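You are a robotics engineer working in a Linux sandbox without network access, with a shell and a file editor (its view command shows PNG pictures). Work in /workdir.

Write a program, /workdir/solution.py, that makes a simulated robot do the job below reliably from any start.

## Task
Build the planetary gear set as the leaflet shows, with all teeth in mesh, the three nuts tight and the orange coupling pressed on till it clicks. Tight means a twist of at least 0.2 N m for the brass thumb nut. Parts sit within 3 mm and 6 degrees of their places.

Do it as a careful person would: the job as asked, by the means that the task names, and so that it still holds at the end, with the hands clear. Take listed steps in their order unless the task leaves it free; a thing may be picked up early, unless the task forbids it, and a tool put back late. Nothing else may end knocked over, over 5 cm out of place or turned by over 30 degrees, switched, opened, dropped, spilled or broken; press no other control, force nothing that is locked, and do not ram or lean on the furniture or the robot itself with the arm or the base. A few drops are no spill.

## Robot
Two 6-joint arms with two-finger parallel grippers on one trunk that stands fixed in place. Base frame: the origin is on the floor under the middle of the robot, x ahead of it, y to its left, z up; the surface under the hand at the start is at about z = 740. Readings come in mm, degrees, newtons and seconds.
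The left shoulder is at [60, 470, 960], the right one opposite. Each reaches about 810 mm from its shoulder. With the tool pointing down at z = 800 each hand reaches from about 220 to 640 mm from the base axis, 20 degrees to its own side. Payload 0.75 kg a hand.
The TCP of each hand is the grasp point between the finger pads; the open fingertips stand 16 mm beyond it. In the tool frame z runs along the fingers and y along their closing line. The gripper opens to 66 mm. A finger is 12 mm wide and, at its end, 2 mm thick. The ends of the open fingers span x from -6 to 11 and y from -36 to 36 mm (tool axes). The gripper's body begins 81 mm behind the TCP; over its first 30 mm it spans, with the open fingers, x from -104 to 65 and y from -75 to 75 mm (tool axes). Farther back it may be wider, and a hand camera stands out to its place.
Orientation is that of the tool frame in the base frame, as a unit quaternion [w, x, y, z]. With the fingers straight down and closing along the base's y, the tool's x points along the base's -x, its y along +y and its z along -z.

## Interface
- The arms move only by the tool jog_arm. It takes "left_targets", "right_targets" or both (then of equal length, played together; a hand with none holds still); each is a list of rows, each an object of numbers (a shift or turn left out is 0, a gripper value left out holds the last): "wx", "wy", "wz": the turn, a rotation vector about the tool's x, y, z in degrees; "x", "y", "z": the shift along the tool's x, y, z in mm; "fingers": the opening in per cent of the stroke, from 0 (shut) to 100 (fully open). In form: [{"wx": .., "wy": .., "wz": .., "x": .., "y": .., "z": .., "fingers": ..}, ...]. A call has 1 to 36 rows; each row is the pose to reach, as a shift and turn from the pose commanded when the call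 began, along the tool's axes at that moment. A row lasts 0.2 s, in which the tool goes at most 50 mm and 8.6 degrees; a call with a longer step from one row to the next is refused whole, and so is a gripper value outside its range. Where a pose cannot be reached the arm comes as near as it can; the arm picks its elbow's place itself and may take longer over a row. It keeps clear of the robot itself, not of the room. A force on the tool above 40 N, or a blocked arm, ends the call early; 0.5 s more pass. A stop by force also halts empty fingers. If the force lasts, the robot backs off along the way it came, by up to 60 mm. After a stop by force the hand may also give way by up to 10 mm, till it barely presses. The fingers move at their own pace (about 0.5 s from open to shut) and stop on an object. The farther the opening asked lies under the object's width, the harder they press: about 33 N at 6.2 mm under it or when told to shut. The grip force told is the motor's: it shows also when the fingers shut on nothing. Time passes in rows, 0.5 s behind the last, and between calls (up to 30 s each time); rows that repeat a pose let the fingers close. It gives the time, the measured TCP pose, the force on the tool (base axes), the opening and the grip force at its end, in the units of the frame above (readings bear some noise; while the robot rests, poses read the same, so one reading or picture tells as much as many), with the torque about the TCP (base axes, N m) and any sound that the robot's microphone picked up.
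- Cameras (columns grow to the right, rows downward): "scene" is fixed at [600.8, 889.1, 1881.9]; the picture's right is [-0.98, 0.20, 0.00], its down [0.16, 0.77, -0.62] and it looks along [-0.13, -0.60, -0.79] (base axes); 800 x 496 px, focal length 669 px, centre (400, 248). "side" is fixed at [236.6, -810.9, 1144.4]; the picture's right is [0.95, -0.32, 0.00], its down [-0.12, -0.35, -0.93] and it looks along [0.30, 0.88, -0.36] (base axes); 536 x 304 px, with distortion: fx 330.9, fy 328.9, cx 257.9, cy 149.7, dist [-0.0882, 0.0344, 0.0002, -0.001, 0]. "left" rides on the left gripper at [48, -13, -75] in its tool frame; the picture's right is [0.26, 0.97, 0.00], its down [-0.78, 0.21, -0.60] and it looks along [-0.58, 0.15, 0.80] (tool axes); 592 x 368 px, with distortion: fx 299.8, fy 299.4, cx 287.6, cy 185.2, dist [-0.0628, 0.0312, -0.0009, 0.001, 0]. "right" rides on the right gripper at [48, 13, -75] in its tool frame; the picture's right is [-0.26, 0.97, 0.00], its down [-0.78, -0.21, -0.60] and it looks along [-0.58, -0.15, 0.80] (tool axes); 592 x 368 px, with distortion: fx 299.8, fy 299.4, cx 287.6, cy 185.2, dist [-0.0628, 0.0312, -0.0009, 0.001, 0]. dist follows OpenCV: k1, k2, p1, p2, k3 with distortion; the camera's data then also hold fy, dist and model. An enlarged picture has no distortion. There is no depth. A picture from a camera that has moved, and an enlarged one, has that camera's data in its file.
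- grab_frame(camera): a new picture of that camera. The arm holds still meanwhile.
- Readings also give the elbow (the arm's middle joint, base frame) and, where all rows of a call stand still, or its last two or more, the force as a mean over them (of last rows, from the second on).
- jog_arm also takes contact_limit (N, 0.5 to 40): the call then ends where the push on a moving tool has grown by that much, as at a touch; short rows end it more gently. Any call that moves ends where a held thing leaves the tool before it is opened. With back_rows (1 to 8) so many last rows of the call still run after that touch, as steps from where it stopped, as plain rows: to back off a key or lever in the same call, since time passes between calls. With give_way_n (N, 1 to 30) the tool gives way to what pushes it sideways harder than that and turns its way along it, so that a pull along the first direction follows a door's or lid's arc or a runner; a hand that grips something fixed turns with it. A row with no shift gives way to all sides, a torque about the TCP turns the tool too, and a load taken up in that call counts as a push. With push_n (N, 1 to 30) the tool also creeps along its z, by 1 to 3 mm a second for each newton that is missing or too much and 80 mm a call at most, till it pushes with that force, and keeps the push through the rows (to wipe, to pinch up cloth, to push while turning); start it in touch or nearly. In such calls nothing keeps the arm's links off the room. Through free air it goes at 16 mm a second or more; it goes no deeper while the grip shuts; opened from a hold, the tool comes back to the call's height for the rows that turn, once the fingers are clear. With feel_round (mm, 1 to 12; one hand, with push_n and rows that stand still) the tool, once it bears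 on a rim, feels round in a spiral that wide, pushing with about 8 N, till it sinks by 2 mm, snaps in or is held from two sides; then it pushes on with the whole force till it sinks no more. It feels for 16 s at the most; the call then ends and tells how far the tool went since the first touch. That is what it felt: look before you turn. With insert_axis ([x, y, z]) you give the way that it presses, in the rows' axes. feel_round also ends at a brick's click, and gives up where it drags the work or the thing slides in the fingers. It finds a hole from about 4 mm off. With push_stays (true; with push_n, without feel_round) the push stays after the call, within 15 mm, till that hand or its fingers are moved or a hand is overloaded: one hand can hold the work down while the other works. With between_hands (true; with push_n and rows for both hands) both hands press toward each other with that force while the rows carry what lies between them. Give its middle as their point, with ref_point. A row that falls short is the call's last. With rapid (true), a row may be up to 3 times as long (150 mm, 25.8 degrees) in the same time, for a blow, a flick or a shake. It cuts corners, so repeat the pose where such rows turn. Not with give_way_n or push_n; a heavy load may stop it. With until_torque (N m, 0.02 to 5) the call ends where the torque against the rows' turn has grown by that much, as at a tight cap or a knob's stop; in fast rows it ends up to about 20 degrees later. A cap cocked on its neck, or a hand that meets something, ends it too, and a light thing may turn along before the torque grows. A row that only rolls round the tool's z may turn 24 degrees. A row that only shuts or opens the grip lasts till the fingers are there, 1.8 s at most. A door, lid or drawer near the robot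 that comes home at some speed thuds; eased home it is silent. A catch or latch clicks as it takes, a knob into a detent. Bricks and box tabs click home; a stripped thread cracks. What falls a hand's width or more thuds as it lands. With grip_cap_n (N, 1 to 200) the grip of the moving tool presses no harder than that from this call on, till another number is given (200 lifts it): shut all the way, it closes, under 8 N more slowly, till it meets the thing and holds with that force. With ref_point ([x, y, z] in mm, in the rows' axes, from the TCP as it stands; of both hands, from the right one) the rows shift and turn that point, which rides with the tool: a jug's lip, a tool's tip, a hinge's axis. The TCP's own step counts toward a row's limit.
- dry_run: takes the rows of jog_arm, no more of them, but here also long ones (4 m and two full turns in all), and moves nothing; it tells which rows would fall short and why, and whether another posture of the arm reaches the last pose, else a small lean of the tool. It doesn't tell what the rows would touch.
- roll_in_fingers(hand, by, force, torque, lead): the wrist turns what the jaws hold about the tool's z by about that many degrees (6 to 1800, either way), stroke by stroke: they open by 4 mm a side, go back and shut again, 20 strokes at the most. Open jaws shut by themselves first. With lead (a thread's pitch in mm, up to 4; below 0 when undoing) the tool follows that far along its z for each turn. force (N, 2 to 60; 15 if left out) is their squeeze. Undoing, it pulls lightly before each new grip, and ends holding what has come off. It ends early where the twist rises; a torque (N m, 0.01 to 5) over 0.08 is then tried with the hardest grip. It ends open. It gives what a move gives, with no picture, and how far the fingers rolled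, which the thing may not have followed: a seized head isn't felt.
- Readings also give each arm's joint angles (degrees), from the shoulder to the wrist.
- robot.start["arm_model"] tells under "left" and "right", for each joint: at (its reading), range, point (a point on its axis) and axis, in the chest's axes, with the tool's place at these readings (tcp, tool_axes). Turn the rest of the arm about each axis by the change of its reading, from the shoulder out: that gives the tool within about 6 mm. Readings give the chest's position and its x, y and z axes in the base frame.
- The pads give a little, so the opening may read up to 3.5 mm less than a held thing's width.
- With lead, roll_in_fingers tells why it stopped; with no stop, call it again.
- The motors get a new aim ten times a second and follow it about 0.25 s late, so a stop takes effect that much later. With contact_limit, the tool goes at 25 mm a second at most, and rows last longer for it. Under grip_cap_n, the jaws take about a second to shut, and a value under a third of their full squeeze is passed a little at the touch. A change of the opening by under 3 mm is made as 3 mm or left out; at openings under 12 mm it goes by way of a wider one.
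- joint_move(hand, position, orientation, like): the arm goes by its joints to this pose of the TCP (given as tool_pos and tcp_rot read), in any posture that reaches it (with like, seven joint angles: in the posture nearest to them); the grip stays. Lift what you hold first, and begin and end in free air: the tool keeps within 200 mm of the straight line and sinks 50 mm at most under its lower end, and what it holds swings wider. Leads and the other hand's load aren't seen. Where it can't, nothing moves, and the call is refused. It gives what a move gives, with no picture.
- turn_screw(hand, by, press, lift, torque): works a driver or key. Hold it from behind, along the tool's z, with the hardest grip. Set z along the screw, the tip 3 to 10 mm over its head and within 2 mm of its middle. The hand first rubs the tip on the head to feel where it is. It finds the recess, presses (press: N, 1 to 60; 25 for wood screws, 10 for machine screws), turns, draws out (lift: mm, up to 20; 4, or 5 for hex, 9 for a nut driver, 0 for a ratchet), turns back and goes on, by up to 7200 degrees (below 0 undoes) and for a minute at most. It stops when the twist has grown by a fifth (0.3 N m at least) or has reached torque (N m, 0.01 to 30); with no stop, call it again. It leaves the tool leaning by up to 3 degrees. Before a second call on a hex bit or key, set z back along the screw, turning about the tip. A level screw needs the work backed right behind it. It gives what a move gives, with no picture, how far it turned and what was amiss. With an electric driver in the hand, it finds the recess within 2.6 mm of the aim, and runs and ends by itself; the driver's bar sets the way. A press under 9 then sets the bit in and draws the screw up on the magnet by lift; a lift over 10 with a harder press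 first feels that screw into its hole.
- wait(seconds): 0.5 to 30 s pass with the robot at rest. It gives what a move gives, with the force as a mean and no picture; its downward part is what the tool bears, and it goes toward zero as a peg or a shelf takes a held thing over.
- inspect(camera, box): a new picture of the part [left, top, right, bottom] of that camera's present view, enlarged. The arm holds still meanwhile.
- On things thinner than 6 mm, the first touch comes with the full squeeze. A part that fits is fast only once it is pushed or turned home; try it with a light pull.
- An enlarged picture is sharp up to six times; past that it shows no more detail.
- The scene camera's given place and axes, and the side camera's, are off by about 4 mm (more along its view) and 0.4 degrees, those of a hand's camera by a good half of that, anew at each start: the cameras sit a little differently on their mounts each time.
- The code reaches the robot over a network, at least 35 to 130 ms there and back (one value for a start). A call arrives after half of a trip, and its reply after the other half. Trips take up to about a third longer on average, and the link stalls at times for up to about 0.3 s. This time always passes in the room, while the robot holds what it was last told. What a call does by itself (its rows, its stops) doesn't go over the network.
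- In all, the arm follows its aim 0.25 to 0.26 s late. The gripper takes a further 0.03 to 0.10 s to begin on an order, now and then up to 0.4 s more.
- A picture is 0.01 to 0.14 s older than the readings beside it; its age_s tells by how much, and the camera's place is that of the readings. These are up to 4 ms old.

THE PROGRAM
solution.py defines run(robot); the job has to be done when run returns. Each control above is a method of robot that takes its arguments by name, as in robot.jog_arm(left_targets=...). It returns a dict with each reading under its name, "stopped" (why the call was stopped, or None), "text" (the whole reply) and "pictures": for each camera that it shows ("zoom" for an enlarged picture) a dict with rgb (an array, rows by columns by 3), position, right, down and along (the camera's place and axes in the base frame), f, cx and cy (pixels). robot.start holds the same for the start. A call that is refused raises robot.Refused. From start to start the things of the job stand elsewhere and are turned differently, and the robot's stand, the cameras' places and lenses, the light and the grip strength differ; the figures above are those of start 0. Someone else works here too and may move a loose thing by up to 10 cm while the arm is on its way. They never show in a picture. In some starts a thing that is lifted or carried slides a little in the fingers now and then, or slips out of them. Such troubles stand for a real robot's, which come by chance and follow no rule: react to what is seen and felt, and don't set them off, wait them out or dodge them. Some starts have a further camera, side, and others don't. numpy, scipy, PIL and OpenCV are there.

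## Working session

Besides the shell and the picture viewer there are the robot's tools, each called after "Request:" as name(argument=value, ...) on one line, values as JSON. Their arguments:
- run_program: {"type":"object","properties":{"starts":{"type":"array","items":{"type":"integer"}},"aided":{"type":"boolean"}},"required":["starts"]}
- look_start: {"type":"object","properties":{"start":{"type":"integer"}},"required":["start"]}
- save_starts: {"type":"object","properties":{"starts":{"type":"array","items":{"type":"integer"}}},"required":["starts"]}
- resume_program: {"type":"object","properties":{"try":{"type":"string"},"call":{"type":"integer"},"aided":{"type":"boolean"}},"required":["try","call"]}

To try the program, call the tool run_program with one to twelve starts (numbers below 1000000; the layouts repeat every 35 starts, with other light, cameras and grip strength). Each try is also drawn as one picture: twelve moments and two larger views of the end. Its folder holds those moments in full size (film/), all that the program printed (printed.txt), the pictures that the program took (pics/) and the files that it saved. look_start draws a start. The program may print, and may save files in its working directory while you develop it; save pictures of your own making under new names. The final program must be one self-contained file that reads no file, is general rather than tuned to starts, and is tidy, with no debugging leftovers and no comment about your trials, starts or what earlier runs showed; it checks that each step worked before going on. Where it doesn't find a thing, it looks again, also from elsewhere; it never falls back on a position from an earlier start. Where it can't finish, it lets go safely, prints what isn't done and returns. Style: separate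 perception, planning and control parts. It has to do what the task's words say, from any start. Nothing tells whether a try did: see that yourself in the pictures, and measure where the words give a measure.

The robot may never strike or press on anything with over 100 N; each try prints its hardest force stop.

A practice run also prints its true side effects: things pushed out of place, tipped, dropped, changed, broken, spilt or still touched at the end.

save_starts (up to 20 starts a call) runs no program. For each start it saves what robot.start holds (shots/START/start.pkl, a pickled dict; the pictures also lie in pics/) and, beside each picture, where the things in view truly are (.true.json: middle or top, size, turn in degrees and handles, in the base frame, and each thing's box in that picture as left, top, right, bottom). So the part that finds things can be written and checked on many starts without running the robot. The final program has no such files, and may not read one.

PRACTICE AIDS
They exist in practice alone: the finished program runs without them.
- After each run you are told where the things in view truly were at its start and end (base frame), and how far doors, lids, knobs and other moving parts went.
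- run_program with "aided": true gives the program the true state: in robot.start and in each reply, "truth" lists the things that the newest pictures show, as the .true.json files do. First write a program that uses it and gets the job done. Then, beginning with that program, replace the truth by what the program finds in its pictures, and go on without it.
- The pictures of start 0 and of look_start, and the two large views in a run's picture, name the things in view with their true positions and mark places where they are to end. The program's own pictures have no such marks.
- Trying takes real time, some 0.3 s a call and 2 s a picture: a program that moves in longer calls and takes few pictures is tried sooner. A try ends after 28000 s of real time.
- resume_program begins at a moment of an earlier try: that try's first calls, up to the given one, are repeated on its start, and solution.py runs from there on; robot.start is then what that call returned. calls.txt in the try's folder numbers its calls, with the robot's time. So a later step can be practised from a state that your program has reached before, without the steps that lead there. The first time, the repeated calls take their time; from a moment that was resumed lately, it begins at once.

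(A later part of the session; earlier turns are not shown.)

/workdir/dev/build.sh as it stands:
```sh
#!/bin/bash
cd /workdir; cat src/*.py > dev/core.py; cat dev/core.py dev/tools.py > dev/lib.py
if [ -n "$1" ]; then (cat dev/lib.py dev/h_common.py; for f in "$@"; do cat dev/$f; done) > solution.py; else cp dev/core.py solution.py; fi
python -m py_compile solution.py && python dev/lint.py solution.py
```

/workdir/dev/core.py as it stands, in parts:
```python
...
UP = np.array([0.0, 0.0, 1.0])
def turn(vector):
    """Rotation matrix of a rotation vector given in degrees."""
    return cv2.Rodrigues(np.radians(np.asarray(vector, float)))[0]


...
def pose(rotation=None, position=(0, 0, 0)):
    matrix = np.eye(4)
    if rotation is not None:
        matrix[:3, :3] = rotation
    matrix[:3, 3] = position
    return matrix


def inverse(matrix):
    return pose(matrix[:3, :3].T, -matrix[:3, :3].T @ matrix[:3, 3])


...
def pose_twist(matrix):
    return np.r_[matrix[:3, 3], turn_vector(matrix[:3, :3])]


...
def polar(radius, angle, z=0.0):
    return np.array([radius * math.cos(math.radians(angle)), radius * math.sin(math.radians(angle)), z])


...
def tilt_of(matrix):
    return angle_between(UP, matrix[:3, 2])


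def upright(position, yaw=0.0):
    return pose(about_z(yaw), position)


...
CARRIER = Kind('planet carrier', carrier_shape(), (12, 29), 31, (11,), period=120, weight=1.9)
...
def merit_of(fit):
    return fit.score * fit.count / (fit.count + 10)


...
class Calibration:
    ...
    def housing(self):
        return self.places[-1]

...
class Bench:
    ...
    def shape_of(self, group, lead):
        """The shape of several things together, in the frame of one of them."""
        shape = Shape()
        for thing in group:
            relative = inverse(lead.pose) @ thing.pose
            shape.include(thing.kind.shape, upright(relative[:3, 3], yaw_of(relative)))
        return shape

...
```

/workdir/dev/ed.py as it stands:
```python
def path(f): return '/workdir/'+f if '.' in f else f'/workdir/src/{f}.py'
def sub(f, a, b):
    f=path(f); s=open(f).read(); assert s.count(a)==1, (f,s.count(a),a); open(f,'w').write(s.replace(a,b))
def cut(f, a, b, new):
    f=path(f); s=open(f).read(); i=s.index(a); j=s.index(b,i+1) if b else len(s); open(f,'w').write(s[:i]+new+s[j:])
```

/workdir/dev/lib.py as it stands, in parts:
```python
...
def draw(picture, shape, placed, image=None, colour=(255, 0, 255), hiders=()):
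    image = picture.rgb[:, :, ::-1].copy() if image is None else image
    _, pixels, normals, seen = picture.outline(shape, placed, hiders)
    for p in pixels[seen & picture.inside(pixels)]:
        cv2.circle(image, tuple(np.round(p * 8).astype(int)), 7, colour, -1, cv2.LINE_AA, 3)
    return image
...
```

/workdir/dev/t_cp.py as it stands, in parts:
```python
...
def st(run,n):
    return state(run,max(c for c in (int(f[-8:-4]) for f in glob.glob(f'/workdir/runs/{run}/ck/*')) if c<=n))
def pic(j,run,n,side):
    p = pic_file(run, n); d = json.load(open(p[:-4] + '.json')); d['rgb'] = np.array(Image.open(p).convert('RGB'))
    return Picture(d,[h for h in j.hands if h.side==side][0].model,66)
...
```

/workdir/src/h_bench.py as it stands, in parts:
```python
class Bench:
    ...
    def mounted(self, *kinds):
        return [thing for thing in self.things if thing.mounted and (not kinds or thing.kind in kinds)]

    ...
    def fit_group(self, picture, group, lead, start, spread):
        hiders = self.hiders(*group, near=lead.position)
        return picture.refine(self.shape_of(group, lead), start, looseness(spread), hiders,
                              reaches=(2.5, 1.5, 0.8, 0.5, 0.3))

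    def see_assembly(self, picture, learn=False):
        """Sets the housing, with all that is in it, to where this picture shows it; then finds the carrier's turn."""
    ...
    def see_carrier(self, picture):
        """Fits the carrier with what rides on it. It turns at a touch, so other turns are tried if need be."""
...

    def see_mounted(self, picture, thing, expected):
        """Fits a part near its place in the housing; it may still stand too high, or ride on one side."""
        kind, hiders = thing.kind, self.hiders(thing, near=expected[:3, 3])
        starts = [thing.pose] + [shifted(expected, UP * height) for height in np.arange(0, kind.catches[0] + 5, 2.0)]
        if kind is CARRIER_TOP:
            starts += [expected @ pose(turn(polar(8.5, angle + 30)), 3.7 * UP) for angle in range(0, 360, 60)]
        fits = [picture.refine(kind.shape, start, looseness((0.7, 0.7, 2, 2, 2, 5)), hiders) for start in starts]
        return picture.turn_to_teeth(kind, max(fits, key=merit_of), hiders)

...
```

```bash
cd /workdir; cat dev/h_main.py | head -150; cat dev/h_state.py; cat dev/t_cp.py
```

```text
import gzip, traceback
np.set_printoptions(linewidth=200, suppress=True, precision=1)
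class G: t0 = time.time(); over = False; mishaps = 0; robot = None; job = None; fits = []; pics = 0
def log(*a):
    with open('log.txt', 'a') as f: print('%4d %6.1f' % (G.robot.n, G.robot.t), *a, file=f)
def snap(tag, pic, *items):
    im = None
    for (shape, placed, hid), col in zip(items, ((255, 0, 255), (0, 255, 255), (255, 255, 0))): im = draw(pic, shape, placed, im, col, hid)
    im = pic.rgb[:, :, ::-1].copy() if im is None else im
    cv2.putText(im, f'{G.robot.n} {tag}', (4, 14), 0, 0.5, (0, 0, 255), 1); os.makedirs('d', exist_ok=True); cv2.imwrite(f'd/{G.robot.n:04d}_{tag.split()[0]}.jpg', im)
def after(owner, name, fn):
    orig = owner[name] if isinstance(owner, dict) else getattr(owner, name)
    def g(*a, **k):
        t0 = time.time(); r = orig(*a, **k); G.dt = time.time() - t0
        fn(r, *a, **k); return r
    owner.__setitem__(name, g) if isinstance(owner, dict) else setattr(owner, name, g)
def before(owner, name, fn):
    orig = getattr(owner, name)
    def g(*a, **k):
        fn(*a, **k); return orig(*a, **k)
    setattr(owner, name, g)
class Rec2(Rec):
    t = 0.0
    def __getattr__(s, k):
        if k.startswith('__') or k == 'r': raise AttributeError(k)
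        f = getattr(s.r, k)
        def g(**kw):
            if time.time() - G.t0 > LIMIT and not G.over: G.over = True; log('!! TIME LIMIT'); raise Unfinished('time limit')
            s.n += 1; r = f(**kw); s.t = r.get('t', s.t)
            if r.get('stopped') and 'torque grew' not in r['stopped']: log('!! STOP', r['stopped'][:110])
            if r.get('heard'): log('!! heard', r['heard'])
            if k != 'inspect':
                with open('texts.txt', 'a') as ft: print(s.n, repr(r['text']), file=ft)
                with open('moves.pkl', 'ab') as fm: pickle.dump((s.n, k, kw, {a: b for a, b in r.items() if a not in ('pictures', 'text')}), fm)
            return r
        return g
def xy(p): return '(%.0f %.0f)' % (p[0], p[1])
def show_move(m): return m and '%s %s %s cost %.1f head %.0f lean %d -> %s' % (m.arm.side, m.thing.kind.name, xy(m.thing.position), m.cost, m.grasp.heading, m.grasp.lean, xy(m.goal[:3, 3]) + (' tilt %.0f>%.0f' % (tilt_of(m.thing.pose), tilt_of(m.goal)) if m.thing.toppled else ''))
def on_identify(r, bench, wide, close, patch, kinds):
    best = sorted(G.fits, key=lambda x: -x[1].score)[:3]; G.fits = []
    hue = np.median(close.sample(close.hue, apply(r.pose, r.kind.shape.faces)), axis=0).astype(float).round(2).tolist() if r else ''
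    log('identify', xy(patch.spot), 'a%.0f r%.0f' % (patch.area, patch.radius), r and r.kind.name, hue, '|', *['%s %.2f n%d' % (k.name, f.score, f.count) for k, f in best], '%.1fs' % G.dt)
    snap('id ' + (r.kind.name if r else ''), close, *([(r.shape, r.pose, ())] if r else []))
def checkpoint(j, *a):
    os.makedirs('ck', exist_ok=True); pickle.dump(dump_job(j, G.robot.n), gzip.open(f'ck/{G.robot.n:04d}.pkl', 'wb', 1))
    if G.mishaps > MOST: raise Unfinished('too many mishaps')
    if STOP and (STOP == 'setup' or a and a[0].name == STOP): raise Unfinished('stop asked')
def instrument():
    g = instrument.__globals__
    after(Bench, 'fit_standing', lambda r, s, p, kind, *a: G.fits.append((kind, r)))
    after(Bench, 'fit_toppled', lambda r, s, p, kind, *a: G.fits.append((type('K', (), dict(name='TOPPLED%.0f %s' % (tilt_of(r.pose), kind.name))), r)))
    after(g, 'identify', on_identify)
    after(g, 'fit_housing', lambda r, p, *a: log('housing fit %.2f n%d' % (r.score, r.count), xy(r.pose[:3, 3]), '%.0f' % yaw_of(r.pose)))
    after(Hand, 'scan', lambda r, s: log('scanned', s.side, xy(s.tool[:3, 3]), 'missing', len(s.bench.missing())))
    after(Bench, 'see_loose', lambda r, s, p, t: (G.fits.clear(), log(' loose %.2f' % r.score, pose_twist(inverse(t.pose) @ r.pose)), snap('loose %.2f' % r.score, p, (t.shape, r.pose, ()))))
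    after(Bench, 'see_held', lambda r, s, p, t, hold: (log(' held %.2f n%d' % (r.score, r.count), pose_twist(inverse(p.tool @ hold) @ r.pose)), snap('held %.2f' % r.score, p, (t.shape, r.pose, ()))))
    after(Bench, 'see_mounted', lambda r, s, p, t, e: (log(' seated %.2f n%d' % (r.score, r.count), pose_twist(inverse(e) @ r.pose)), snap('seated %.2f' % r.score, p, (t.kind.shape, r.pose, s.hiders(t, near=t.position)))))
    after(Bench, 'see_carrier', lambda r, s, p: setattr(G, 'carrier', 'carrier %.2f %.1f' % (r.score, yaw_of(inverse(s.housing.pose) @ r.pose))))
    after(Bench, 'see_assembly', lambda r, s, p, learn=False: (setattr(G, 'asm', 'asm %.2f n%d %s' % (r.score, r.count, (r.pose - s.calibration.housing)[:3, 3])), setattr(G, 'pic', p), learn and log(' ', G.asm, getattr(G, 'carrier', ''))))
    after(Builder, 'see_goal', lambda r, s, goal: (log(' align', s.offset(r), G.asm, getattr(G, 'carrier', '')), snap('align', G.pic, *[(x.kind.shape, x.pose, s.bench.hiders(x, near=x.position)) for x in [s.bench.housing] + s.bench.mounted(CARRIER) + [s.held]])))
    after(Hand, 'sink', lambda r, s, goal, h, *a: log(' sink %.1f' % h, s.offset(goal), 'F', s.force))
    after(Builder, 'work_in', lambda r, s, goal, w, f: log(' ! work', w, f, s.offset(goal), 'F', s.force))
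    after(Builder, 'roll', lambda r, s, a, step, o, **k: step < 20 and log(' roll %.0f' % a, 'Tz', s.reply[s.side + '_torque'][2], 'w', s.width, bool(r)))
    after(Hand, 'close_on', lambda r, s, t, g: log(' gripped w', s.width, 'F', s.reply[s.side + '_grip_force'], 'err', (s.tool - grasp_pose(t.kind, t.pose, *g[1:]))[:3, 3]))
    def on_follow(r, s, path, free=True, forces=None, **o):
        e = (s.tool - path[-1])[:3, 3]; q = s.model.joints_for(path[-1])
        with open('follow.pkl', 'ab') as f: pickle.dump(dict(n=G.robot.n, side=s.side, free=free, forces=forces is not None, goal=q, got=s.joints, cmd=solve_joints(s.side, s.command), tracked=s.tracked, sag=s.extra_sag, fr=s.extra_friction, held=s.held and s.held.kind.name, err=e, rows=len(path), stopped=r), f)
        if np.linalg.norm(e) > 4 and free and forces is None: log(' ~off', s.side[0], e, (s.joints - q).round(2).tolist(), 'sag', s.extra_sag.round(1).tolist(), s.tracked)
    after(Arm, 'follow', on_follow)
    before(Builder, 'mount', lambda s, m: log('MOUNT', show_move(m)))
    before(Hand, 'carry', lambda s, m: log('CARRY', show_move(m)))
    before(Job, 'drag', lambda s, p: log('DRAG', show_move(p), 'side', p.grasp.side))
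    after(g, 'first_step', lambda r, a, b, bench, p, *d: p and p.blockers and log('BLOCKED', p.action, show_move(p), [b.kind.name for b in p.blockers], bool(r)))
    before(Hand, 'rake', lambda s, m: log('RAKE', show_move(m))); before(Job, 'check_housing', lambda s: log('CHECK housing')); before(Job, 'find_housing_again', lambda s, h: log('REFIND housing'))
    after(Hand, 'pull', lambda r, s, t, shift: log(' pulled', shift, xy(t.position)))
    after(Builder, 'check_mesh', lambda r, s: log('MESH', r, [round(float(wrap(yaw_of(t.pose) - s.bench.meshing_yaw(PLANET), 24)), 1) for t in s.bench.things if t.kind is PLANET], G.carrier))
    before(Job, 'search', lambda s, k: log('SEARCH', k.name))
    Mishap.__init__ = lambda s, m: (log('!! MISHAP', m), setattr(G, 'mishaps', G.mishaps + 1), None)[2]
    before(Job, 'advance', checkpoint); before(Job, 'bring_housing', checkpoint)
    after(Job, 'set_up', lambda r, s: (log('SETUP', s.builder.side, 'missing', [k.name for k in s.bench.missing()], len(s.bench.things)), cv2.imwrite('map.png', map_image(s.bench))))
    def started(r, s, robot):
        G.job = s
        if RESUME: st = min((pickle.load(gzip.open(f)) for f in RESUME), key=lambda st: abs(st['t'] - robot.start['t'])); load_job(s, st); robot.n = st['n']; robot.t = st['t']
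    after(Job, '__init__', started)
core_run = run
def run(robot):
    G.t0 = time.time(); G.robot = Rec2(robot); instrument()
    try: core_run(G.robot)
    except Exception: log(traceback.format_exc()); print('crash')
    log('END real %.0f cpu %.0f' % (time.time() - G.t0, time.process_time()))


KINDS = {k.name: k for k in LEAFLET + [HOUSING, PARTS_BLOCK]}
def dump_job(j, n):
    b = j.bench
    hands = [{k: (b.things.index(v) if k == 'held' and v else v) for k, v in h.__dict__.items() if k not in ('robot', 'model', 'bench', 'partner', 'reply') and not callable(v)} for h in j.hands]
    return dict(n=n, t=j.hands[0].reply['t'], hands=hands, builder=j.builder and j.builder.side, errors=[h.model.errors for h in j.hands], things=[dict(t.__dict__, kind=t.kind.name) for t in b.things],
                places=b.calibration.places, sightings=b.calibration.sightings, table=dict(b.table.__dict__, dismissed=[]), lost=[])
def load_job(j, st):
    b = j.bench; b.things = []
    for d in st['things']:
        t = Thing(None, None); t.__dict__.update(d); t.kind = KINDS[d['kind']]; b.things.append(t)
    b.housing = next(t for t in b.things if t.kind is HOUSING); b.calibration.places, b.calibration.sightings = st['places'], st['sightings']; b.table.__dict__.update(st['table']); b.lost = []
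    for h, d, e in zip(j.hands, st['hands'], st['errors']):
        h.__dict__.update(d); h.model.adopt(e); h.held = None if d['held'] is None else b.things[d['held']]
        if h.side == st['builder']: j.builder = h
def map_image(b, scale=3):
    T = b.table; m = np.dstack([(T.votes > 0) * 60 + (T.room > 0) * 60, (T.room > 0) * 110, T.seen * 70]).astype(np.uint8); m[T.index(T.clutter)] = 200
    m = np.ascontiguousarray(cv2.resize(m[::-1, ::-1], None, fx=scale, fy=scale, interpolation=cv2.INTER_NEAREST))
    for t in b.things:
        for p in t.crown: cv2.circle(m, map_px(p, scale), 1, (0, 255, 0) if t.mounted else (255, 0, 255), -1)
    for t in b.things: cv2.putText(m, t.kind.name.split()[-1][:4], map_px(t.position, scale), 0, 0.4, (255, 255, 255), 1)
    return m
def map_px(p, scale=3):
    c = TableMap.CELLS; return (int((c[-1, -1, 1] + 2.5 - p[1]) / 5 * scale), int((c[-1, -1, 0] + 2.5 - p[0]) / 5 * scale))
from ph import *
def st(run,n):
    return state(run,max(c for c in (int(f[-8:-4]) for f in glob.glob(f'/workdir/runs/{run}/ck/*')) if c<=n))
def pic(j,run,n,side):
    p = pic_file(run, n); d = json.load(open(p[:-4] + '.json')); d['rgb'] = np.array(Image.open(p).convert('RGB'))
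    return Picture(d,[h for h in j.hands if h.side==side][0].model,66)
if __name__=='__main__':
  j=st('048_start18',580); t=[t for t in j.bench.things if t.kind is COUPLING][0]; j2=st('048_start14',276); t2=[t for t in j2.bench.things if t.kind is COUPLING][0]
  P=[(pic(j,'048_start18',578,'right'),t.pose),(pic(j,'048_start18',581,'right'),t.pose),(pic(j2,'048_start14',272,'right'),t2.pose)]
  res=[]
  for z0 in (0,1,2):
   for h in (14,15,16,17):
    for r in (10,10.5,11):
      for R in (18.2,18.75):
        sh=Shape().arcs((16.75,29),(18.75,27),(R,h),count=40).post(18.75,h+1,26,count=3).arcs((r-0.5,z0),(r,h),(5.5,z0)).post(r,2,13).solid(16.75,27,29).solid(18.75,h+.3,27).solid(r,z0+.3,h)
        fs=[max((p.refine(sh,s,looseness((5,5,1.5,3,3,5),s,upright(s[:3,3])),reaches=(2,1.2,.8,.5,.3,.3)) for s in p.slide(sh,[g],8,keep=2)),key=merit_of) for p,g in P]
        res.append((round(np.mean([f.score for f in fs]),3),z0,h,r,R,[round(f.score,2) for f in fs],[round(tilt_of(f.pose)) for f in fs]))
  for x in sorted(res,key=lambda x:-x[0])[:8]: print(x)
```

```bash
cd /workdir/dev; cat > e.py <<'E'
from ed import *
sub('h_bench.py', '''    def see_mounted(self, picture, thing, expected):''', '''    def see_tipping(self, picture):
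        """The carrier's fit if it has been tipped so that its bearing rides on the rim of the seat; else None."""
        group, carrier = self.mounted(*self.TURNING), self.mounted(CARRIER)[0]
        level = self.see_carrier(picture)
        starts = [carrier.pose @ pose(turn(polar(tilt, angle)), UP * tilt / 3)
                  for tilt in (4, 8, 12) for angle in range(0, 360, 30) if level.score < 0.55]
        fit = max((self.fit_group(picture, group, carrier, start, (1.5, 1.5, 2, 3, 3, 4)) for start in starts),
                  key=merit_of, default=level)
        return fit if fit.score > max(0.55, level.score + 0.1) and tilt_of(fit.pose) > 3.5 else None

    def see_mounted(self, picture, thing, expected):''')
E
python e.py; cd ..; dev/build.sh; cd dev; cat ph.py | head -30; cat > t_tip.py <<'E'
from t_cp import *
import time
for run,n,ns in (('053_start125',258,(227,284,287,290)),('053_start115',400,()),):
  for c in ns:
    j=st(run,n if c>250 else 228); p=pic(j,run,c,'left'); b=j.bench
    t0=time.time(); b.see_assembly(p); lv=b.see_carrier(p); f=b.see_tipping(p)
    print(run,c,'level %.2f'%lv.score, f and ('%.2f n%d'%(f.score,f.count), pose_twist(inverse(b.mounted(CARRIER)[0].pose)@f.pose).round(1)), '%.1fs'%(time.time()-t0))
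E
OMP_NUM_THREADS=1 python t_tip.py
```

```text
from replay import *
from pp import pic_file
import glob, re
def state(run, n):
    k = int(run.split('start')[-1]); j = Job(Fake(k, None)); load_job(j, pickle.load(gzip.open(f'/workdir/runs/{run}/ck/{n:04d}.pkl'))); return j
def picture(j, run, n, opening=66):
    p = pic_file(run, n); d = json.load(open(p[:-4] + '.json')); d['rgb'] = np.array(Image.open(p).convert('RGB'))
    for h in j.hands:
        pic = Picture(d, h.model, opening)
        if np.abs(chain(h.side, pic.joints)[0] @ MOUNTS[h.side] - pose(np.array([d['right'], d['down'], d['along']]).T, d['position'])).max() < 1 and within_limits(pic.joints) and h is j.builder: return pic
    return Picture(d, j.builder.model, opening)
def top_view(pic, placed, z, R, px=300):
    g = np.linspace(-R, R, px); P = np.stack([*np.meshgrid(g, -g), np.full((px, px), z)], -1)
    return cv2.remap(pic.rgb, pic.pixels(apply(placed, P)).astype(np.float32), None, cv2.INTER_CUBIC)[:, :, ::-1].copy()
def fold(pic, placed, count, plain, radii, height, hiders=(), tol=0.05):
    angles = np.arange(24 * count) * 15 / count
    points = apply(placed, [[polar(radius, angle, height) for angle in angles] for radius in (plain, *radii)])
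    pixels = pic.pixels(points)
    seen = (pic.in_sight(points.reshape(-1, 3), hiders).reshape(points.shape[:2]) & pic.inside(pixels)).all(0)
    tones = cv2.remap(pic.tone, pixels.astype(np.float32), None, cv2.INTER_LINEAR)
    alike = np.exp(-np.square((tones[1:] - tones[0]) / tol).mean(2)).mean(0)
    return (alike * seen).reshape(count, 24).sum(0) / np.maximum(seen.reshape(count, 24).sum(0), 1), seen.mean()
def peak(f):
    s = f + 0.7 * (np.roll(f, 1) + np.roll(f, -1)) + 0.3 * (np.roll(f, 2) + np.roll(f, -2)); k = s.argmax()
    w = np.maximum(s - (s.max() + np.median(s)) / 2, 0) * (np.abs(wrap(np.arange(24) - k, 24)) < 5)
    return (k + w @ wrap(np.arange(24) - k, 24) / w.sum()) / 24, (s.max() - s[np.abs(wrap(np.arange(24) - k, 24)) >= 5].max()) / 3
def after_mount(run, name):
    L = open(f'/workdir/runs/{run}/log.txt').read().split('\n'); cks = [int(f[-8:-4]) for f in glob.glob(f'/workdir/runs/{run}/ck/*')]; out = []; on = False
    for l in L:
        if 'MOUNT' in l: on = name in l.split('(')[0]Traceback (most recent call last):
  File "/workdir/dev/e.py", line 2, in <module>
    sub('h_bench.py', '''    def see_mounted(self, picture, thing, expected):''', '''    def see_tipping(self, picture):
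    ~~~^^^^^^^^^^^^^^^^^^^^^^^^^^^^^^^^^^^^^^^^^^^^^^^^^^^^^^^^^^^^^^^^^^^^^^^^^^^^^^^^^^^^^^^^^^^^^^^^^^^^^^^^^^^^^^^^^
            """The carrier's fit if it has been tipped so that its bearing rides on the rim of the seat; else None."""
            ^^^^^^^^^^^^^^^^^^^^^^^^^^^^^^^^^^^^^^^^^^^^^^^^^^^^^^^^^^^^^^^^^^^^^^^^^^^^^^^^^^^^^^^^^^^^^^^^^^^^^^^^^^
    ...<7 lines>...
    
    
        def see_mounted(self, picture, thing, expected):''')
        ^^^^^^^^^^^^^^^^^^^^^^^^^^^^^^^^^^^^^^^^^^^^^^^^^^^^
  File "/workdir/dev/ed.py", line 3, in sub
    f=path(f); s=open(f).read(); assert s.count(a)==1, (f,s.count(a),a); open(f,'w').write(s.replace(a,b))
                 ~~~~^^^
FileNotFoundError: [Errno 2] No such file or directory: '/workdir/h_bench.py'
Traceback (most recent call last):
  File "/workdir/dev/t_tip.py", line 6, in <module>
    t0=time.time(); b.see_assembly(p); lv=b.see_carrier(p); f=b.see_tipping(p)
                                                              ^^^^^^^^^^^^^
AttributeError: 'Bench' object has no attribute 'see_tipping'
```

```bash
cd /workdir/dev; cat ed.py; sed -i "s/'h_bench.py'/'h_bench'/" e.py; python e.py; cd ..; dev/build.sh; cd dev; OMP_NUM_THREADS=1 python t_tip.py
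```

```text
def path(f): return '/workdir/'+f if '.' in f else f'/workdir/src/{f}.py'
def sub(f, a, b):
    f=path(f); s=open(f).read(); assert s.count(a)==1, (f,s.count(a),a); open(f,'w').write(s.replace(a,b))
def cut(f, a, b, new):
    f=path(f); s=open(f).read(); i=s.index(a); j=s.index(b,i+1) if b else len(s); open(f,'w').write(s[:i]+new+s[j:])
053_start125 227 level 0.69 None 0.1s
053_start125 284 level 0.24 None 0.7s
053_start125 287 level 0.27 None 0.7s
053_start125 290 level 0.25 None 0.8s
```

```bash
cd /workdir/dev; cat > t_tip.py <<'E'
from t_cp import *
from t_new import show
import time
ims=[]
for c in (284,287,290):
    run='053_start125'; j=st(run,258); p=pic(j,run,c,'left'); b=j.bench
    b.see_assembly(p)
    group, carrier = b.mounted(*b.TURNING), b.mounted(CARRIER)[0]
    centred=b.housing.pose@upright([0,0,CARRIER.seat],180)
    res=[]
    for tilt in (0,4,8,12,16):
      for angle in range(0,360,30):
        for up in (0,4):
          s=centred@pose(turn(polar(tilt,angle)),UP*(tilt/3+up)); f=b.fit_group(p,group,carrier,s,(1.5,1.5,2,3,3,4)); res.append((f,tilt,angle,up))
    res.sort(key=lambda r:-merit_of(r[0]))
    for f,*a in res[:4]: print(c,a,'%.2f n%d'%(f.score,f.count),pose_twist(inverse(centred)@f.pose).round(1))
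    im=draw(p,b.shape_of(group,carrier),res[0][0].pose,None,(255,0,255),())
    ims+=[p.rgb[:,:,::-1].copy(),im]
cv2.imwrite('/workdir/v/t.png',np.vstack([np.hstack(ims[i:i+2]) for i in (0,2,4)]))
E
OMP_NUM_THREADS=1 python t_tip.py
```

```text
284 [12, 150, 0] 0.41 n125 [ 0.6  1.3  4.1 -8.9  4.2  1.9]
284 [16, 150, 0] 0.40 n123 [ -0.5  -0.5   4.  -12.9   8.3   0.4]
284 [12, 150, 4] 0.37 n126 [  1.6   1.    7.7 -10.    5.1  -1.2]
284 [8, 60, 4] 0.37 n121 [-0.2 -1.4  4.8  3.3  6.4 -0.2]
287 [12, 150, 4] 0.38 n127 [  0.1   0.2   9.3 -11.1   5.7   0.4]
287 [12, 330, 0] 0.36 n150 [ 1.3  2.3  6.4 14.3 -9.2  1.1]
287 [16, 150, 0] 0.36 n126 [ -0.9  -0.   -3.3 -12.7   7.7   2.3]
287 [16, 330, 0] 0.35 n163 [-1.  -3.2 -6.5 12.8 -7.6 -0.3]
290 [8, 90, 0] 0.32 n140 [-0.2  0.1  1.5  0.7  8.2 -1.2]
290 [4, 60, 0] 0.31 n151 [-0.3  0.9  1.1  2.5  4.8  0.8]
290 [4, 330, 0] 0.30 n158 [-1.1  1.7 -0.3  7.7 -4.7  1. ]
290 [16, 330, 0] 0.30 n183 [-5.1 -0.  -0.4 15.5 -5.1 -0.7]
```

View /workdir/v/t.png

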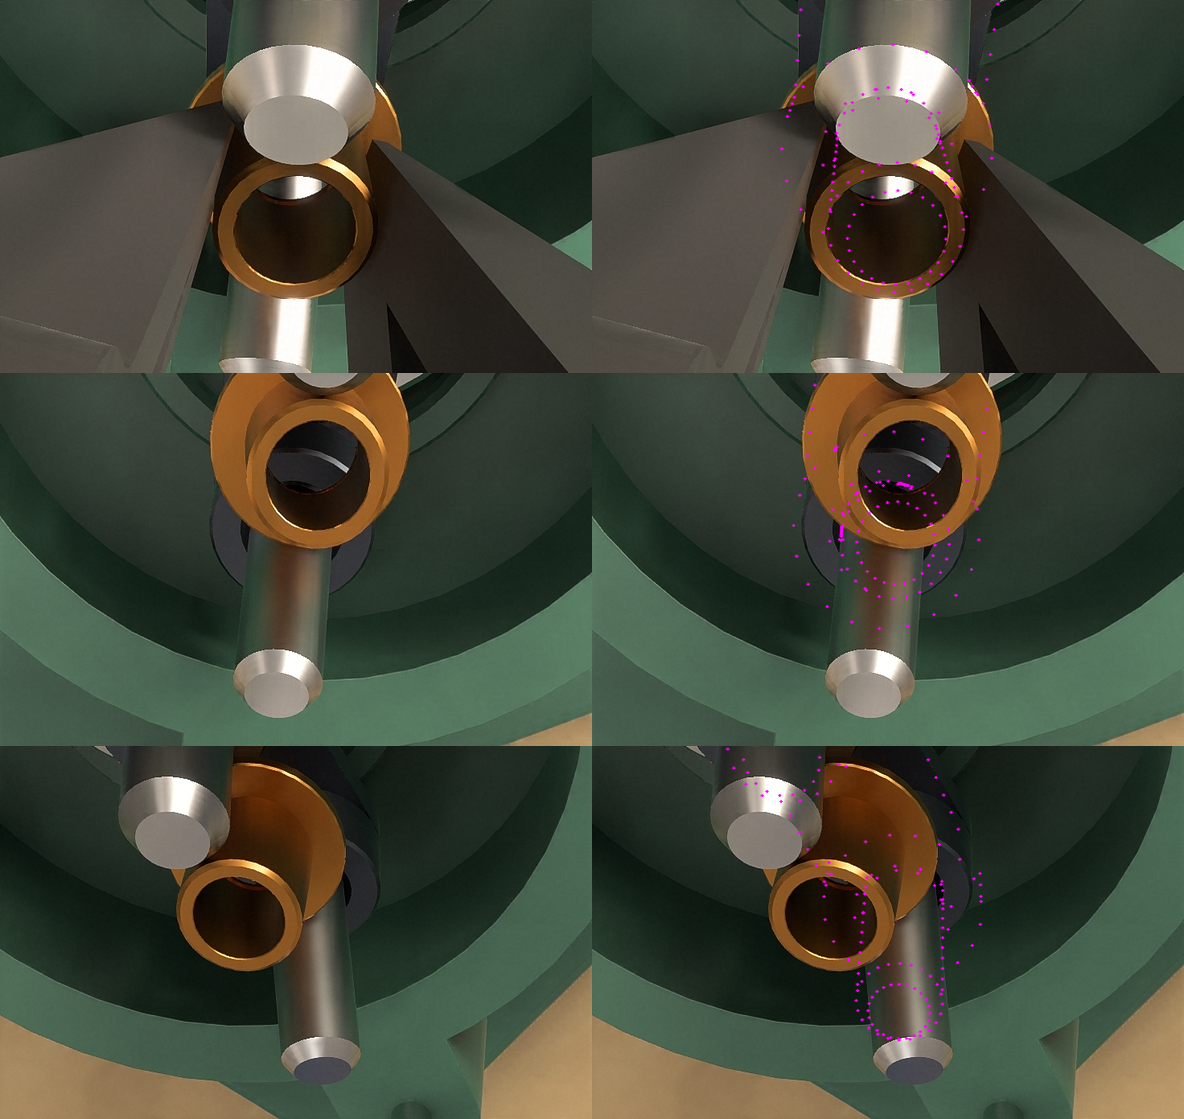

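```bash
cd /workdir/dev; sed -i 's/(284,287,290)/(268,285,288)/' t_tip.py; OMP_NUM_THREADS=1 python t_tip.py
```

```text
268 [16, 150, 4] 0.46 n128 [  0.    0.3   7.1 -14.3   7.3   1.6]
268 [12, 150, 0] 0.42 n150 [  0.3  -1.    1.7 -12.    4.2   2.8]
268 [12, 150, 4] 0.42 n157 [ 0.4  0.5  3.6 -9.   3.6  3.5]
268 [16, 120, 0] 0.42 n150 [-1.1  1.3  3.  -5.3 17.  -3. ]
285 [8, 150, 0] 0.46 n235 [-0.6 -1.3  1.2 -8.2  4.4  0.4]
285 [12, 150, 4] 0.45 n204 [ -0.8  -1.    5.4 -12.1   6.8   0.3]
285 [4, 330, 4] 0.45 n288 [ 1.5  1.7  3.3  6.5 -4.4 -0.4]
285 [16, 150, 0] 0.45 n185 [ -0.9   0.    4.1 -13.9  10.   -0.7]
288 [4, 30, 4] 0.47 n404 [-1.8  2.5  2.7  7.   1.  -0.1]
288 [4, 0, 4] 0.46 n396 [-1.5  1.9  5.8  6.2  1.4  0.2]
288 [8, 330, 4] 0.44 n359 [-1.7  2.5  7.4 10.2 -1.8 -0.5]
288 [4, 330, 4] 0.43 n392 [ 0.2  2.4  4.5  7.3 -2.4 -0.4]
```

View /workdir/v/t.png

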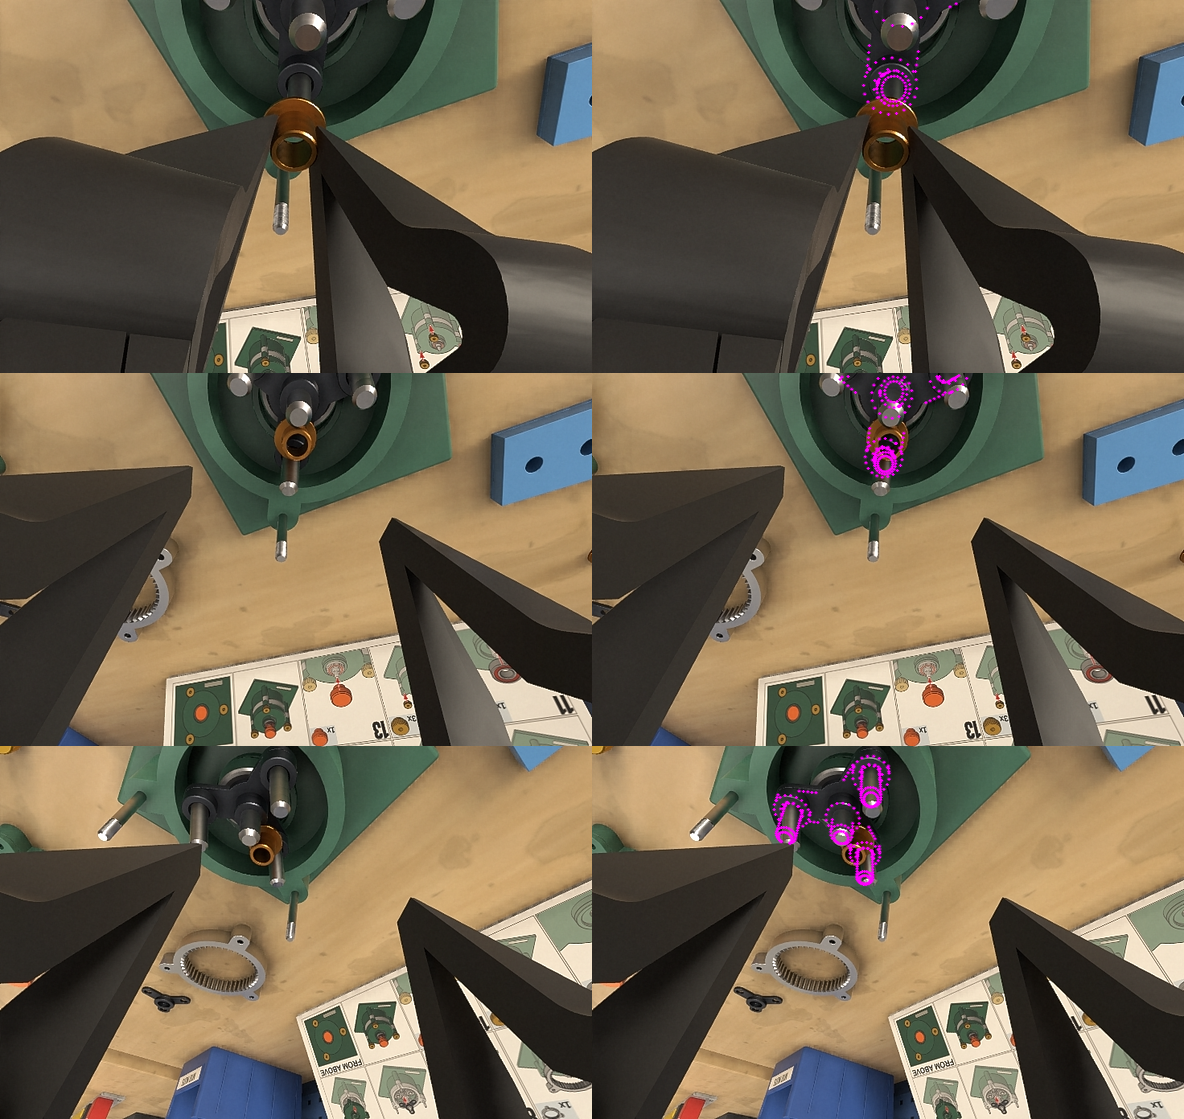

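```bash
cd /workdir; grep -n "def slide" -A38 src/e_fit.py; grep -n "def refine" -A48 src/e_fit.py; grep -n "def fit_leaning" -A32 src/g_find.py; grep -n "def looseness" -A14 src/*.py
```

```text
161:    def slide(self, shape, guesses, reach, hiders=(), keep=3, grain=1.0):
162-        """Slides each guessed pose over its level, by up to reach; gives the poses that match the edges best."""
163-        scale = self.scale(guesses[0][:3, 3])
164-        shrink = int(np.clip(round(0.75 * grain * scale), 1, 8))
165-        field, span, found = self.directions(shrink), int(reach * scale / shrink) + 1, []
166-        for guess in guesses:
167-            points, pixels, normals, seen = self.outline(shape, guess, hiders)
168-            if seen.sum() < 8:
169-                continue
170-            cells, normals = np.round((pixels[seen] + 0.5) / shrink - 0.5).astype(int), normals[seen]
171-            low, high = cells.min(0), cells.max(0) + 1
172-            template = np.zeros((high[1] - low[1], high[0] - low[0], 2), np.float32)
173-            doubled = np.stack([normals[:, 0] ** 2 - normals[:, 1] ** 2, 2 * normals[:, 0] * normals[:, 1]], 1)
174-            np.add.at(template, (cells[:, 1] - low[1], cells[:, 0] - low[0]), doubled)
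175-            window = cv2.warpAffine(field, np.float32([[1, 0, span - low[0]], [0, 1, span - low[1]]]),
176-                                    tuple(int(v) for v in high - low + 2 * span), flags=cv2.INTER_NEAREST)
177-            scores = cv2.matchTemplate(window, template, cv2.TM_CCORR) / seen.sum()
178-            middle = apply(guess, points[seen].mean(0))
179-            for _ in range(keep):
180-                _, score, _, peak = cv2.minMaxLoc(scores)
181-                cv2.circle(scores, peak, 3, -1.0, -1)
182-                target = self.on_level(self.pixels(middle) + (np.array(peak) - span) * shrink, middle[2])
183-                found.append((score, shifted(guess, target - middle)))
184-        return [match[1] for match in sorted(found, key=lambda match: -match[0])[:keep]]
185-
186-    def refine(self, shape, placed, loose, hiders=(), prior=None, reaches=(1.2, 0.8, 0.5, 0.3, 0.3)):
187-        """Draws a shape onto the picture's edges. It may leave its prior pose as the covariance loose allows."""
188-        prior, stiffness = placed if prior is None else prior, np.linalg.inv(loose)
189-        scale = self.scale(apply(placed, shape.points.mean(0)))
190-        for reach in np.clip(np.array(reaches) * scale, 2.0, 14.0):
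191-            points, pixels, normals, seen = self.outline(shape, placed, hiders)
192-            seen &= self.inside(pixels)
193-            if seen.sum() < 8:
194-                return no_fit(placed)
195-            offsets, clear = self.edge_offsets(pixels[seen], normals[seen], reach)
196-            slope = self.pixel_slope(placed, points[seen], normals[seen])
197-            drift, step = pose_twist(inverse(prior) @ placed), np.zeros(6)
198-            for width in (reach, 0.6 * reach, 0.35 * reach):
199-                weights = clear / (1 + ((offsets - slope @ step) / width) ** 2) ** 2
186:    def refine(self, shape, placed, loose, hiders=(), prior=None, reaches=(1.2, 0.8, 0.5, 0.3, 0.3)):
187-        """Draws a shape onto the picture's edges. It may leave its prior pose as the covariance loose allows."""
188-        prior, stiffness = placed if prior is None else prior, np.linalg.inv(loose)
189-        scale = self.scale(apply(placed, shape.points.mean(0)))
190-        for reach in np.clip(np.array(reaches) * scale, 2.0, 14.0):
191-            points, pixels, normals, seen = self.outline(shape, placed, hiders)
192-            seen &= self.inside(pixels)
193-            if seen.sum() < 8:
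194-                return no_fit(placed)
195-            offsets, clear = self.edge_offsets(pixels[seen], normals[seen], reach)
196-            slope = self.pixel_slope(placed, points[seen], normals[seen])
197-            drift, step = pose_twist(inverse(prior) @ placed), np.zeros(6)
198-            for width in (reach, 0.6 * reach, 0.35 * reach):
199-                weights = clear / (1 + ((offsets - slope @ step) / width) ** 2) ** 2
200-                information = slope.T @ (slope * weights[:, None])
201-                step = np.linalg.solve(information + stiffness, slope.T @ (weights * offsets) - stiffness @ drift)
202-            placed = placed @ twist_pose(step)
203-        score = np.mean(clear * np.exp(-((offsets - slope @ step) / max(1.0, 0.15 * scale)) ** 2))
204-        return Fit(placed, float(score), int(seen.sum()), information)
205-
206-    def pixel_slope(self, placed, points, normals):
207-        """How a twist of the shape, in its own frame, moves each edge point along its normal."""
208-        relative = inverse(self.camera) @ placed
209-        spots = apply(relative, points)
210-        depth = spots[:, 2:]
211-        pull = np.hstack([normals, -(normals * spots[:, :2]).sum(1, keepdims=True) / depth]) * self.f / depth
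212-        pull = pull @ relative[:3, :3]
213-        return np.hstack([pull, np.radians(np.cross(points, pull))])
214-
215-    def match_steel(self, kind, rest, spot, reach, turns, others):
216-        """Finds a long steel part that lies near a spot. Its outline mirrors the table, so its grey body is sought."""
217-        scale = self.scale(spot)
218-        grey = (self.hue[..., 1] > 0.08) & (depth_in(self.hue[..., 0] > -0.4) > 1.5 * scale)
219-        grey = np.where(self.view_depth > 0, grey & ~self.covered(others, 1.5), 0.5)
220-        grey = cv2.GaussianBlur(grey.astype(np.float32), (0, 0), 0.8 * scale)
221-        profile = [(radius, z) for _, _, _, radius, low, high in kind.shape.solids for z in np.arange(low + 1, high, 4)]
222-        body = [(side * radius, z) for radius, z in profile for side in (-0.5, 0, 0.5)]
223-        beside = [(side * (1.2 * radius + 3), z) for radius, z in profile[::2] for side in (-1, 1)]
224-        across, along = np.array(body + beside + [(side, z) for side in (-2, 0, 2) for z in (-5, kind.height + 4)]).T
225-        weights = np.where(np.arange(len(along)) < len(body), 1 / len(body), -1 / (len(along) - len(body)))
226-
227-        def best_of(angle, middle, span, step):
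228-            placed = kind.resting(about_z(angle) @ rest, middle)
229-            points = apply(placed, np.outer(along, UP)) + np.outer(across, unit(np.cross(UP, placed[:3, 2])))
230-            shifts = np.array([(x, y, 0) for x, y in itertools.product(np.arange(-span, span + 0.1, step), repeat=2)])
231-            scores = self.sample(grey, points + shifts[:, None]) @ weights
232-            return scores.max(), angle, middle + shifts[scores.argmax()]
233-
234-        _, angle, spot = max((best_of(angle, spot, reach, 2.5) for angle in turns), key=lambda match: match[0])
62:def fit_leaning(picture, kind, housing, spot, reach, levels):
63-    """A flat part that has fallen near a spot and leans on something, with its lowest edge near one of the levels."""
64-    def settle(start):
65-        fit = picture.refine(kind.shape, start, looseness((10, 10, 20, 10, 10, 10)), reaches=FAR_REACHES)
66-        x, y, z = fit.pose[:3, 3] - housing.position
67-        possible = 0 < z < 140 and (math.hypot(x, y) > 30 or z > kind.seat - 3)     # else it is the housing's outline
68-        near = np.linalg.norm((fit.pose[:3, 3] - spot)[:2]) < reach + 25
69-        facing = unit((picture.camera - fit.pose)[:3, 3]) @ fit.pose[:3, 2] > 0.35
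70-        return fit if possible and near and facing and tilt_of(fit.pose) < 45 else no_fit(start)
71-
72-    tilts = [np.eye(3)] + [turn(polar(tilt, angle)) for tilt in (16, 32) for angle in range(0, 360, 45)]
73-    guesses = [shifted(kind.resting(tilt @ about_z(yaw), spot), UP * level)
74-               for level, tilt, yaw in itertools.product(levels, tilts, range(0, kind.period, 6))]
75-    fit = max(map(settle, picture.slide(kind.shape, guesses, reach, keep=24, grain=3) or guesses[:1]), key=merit_of)
76-    for _ in range(2):
77-        nearby = [fit.pose @ pose(turn(polar(7, angle))) for angle in range(0, 360, 60)]
78-        fit = max([fit, *map(settle, nearby)], key=merit_of)
79-    return fit
80-
81-
82-def likely_kinds(patch, missing):
83-    """The kinds that a patch may be, by its size; one that runs out of the picture must be large and still sought."""
84-    kinds = LEAFLET + [PARTS_BLOCK] if patch.whole else [kind for kind in missing if kind.radius > 35]
85-    return [kind for kind in kinds
86-            if 0.2 * kind.radius ** 2 < patch.area < 14 * kind.radius * (kind.radius + kind.height)]
87-
88-
89-def identify(bench, wide, close, patch, kinds):
90-    """The largest kind of thing whose shape and hue fit a patch of the wide picture in the closer picture."""
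91-    best, found = 0.0, None
92-    fallen = [kind for kind in kinds
93-              if (kind.rests or kind in FLAT) and kind in bench.fallen and kind in bench.missing()]
94-    for kind, toppled in [(kind, False) for kind in kinds] + [(kind, True) for kind in fallen]:
src/e_fit.py:24:def looseness(spread, frame=np.eye(4), pivot=None):
src/e_fit.py-25-    """Covariance of a twist in frame, for these spreads of shift and turn in the pivot's frame."""
src/e_fit.py-26-    change = np.eye(6) if pivot is None else twists_from(frame, pivot)
src/e_fit.py-27-    return change @ np.diag(np.square(spread)) @ change.T
src/e_fit.py-28-
src/e_fit.py-29-
src/e_fit.py-30-class Picture:
src/e_fit.py-31-    """An undistorted picture from a hand's camera, and the fitting of shapes to its edges."""
src/e_fit.py-32-
src/e_fit.py-33-    def __init__(self, data, model, opening):
src/e_fit.py-34-        self.rgb, self.model, self.gripper = data['rgb'], model, Gripper(opening)
src/e_fit.py-35-        self.f, self.centre = float(data['f']), np.array([data['cx'] - 0.5, data['cy'] - 0.5])
src/e_fit.py-36-        self.size = np.array(self.rgb.shape[1::-1])
src/e_fit.py-37-        axes = Rotation.from_matrix(np.array([data['right'], data['down'], data['along']], float).T).as_matrix()
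src/e_fit.py-38-        self.joints = solve_joints(model.side, pose(axes, data['position']) @ inverse(MOUNTS[model.side]))
```

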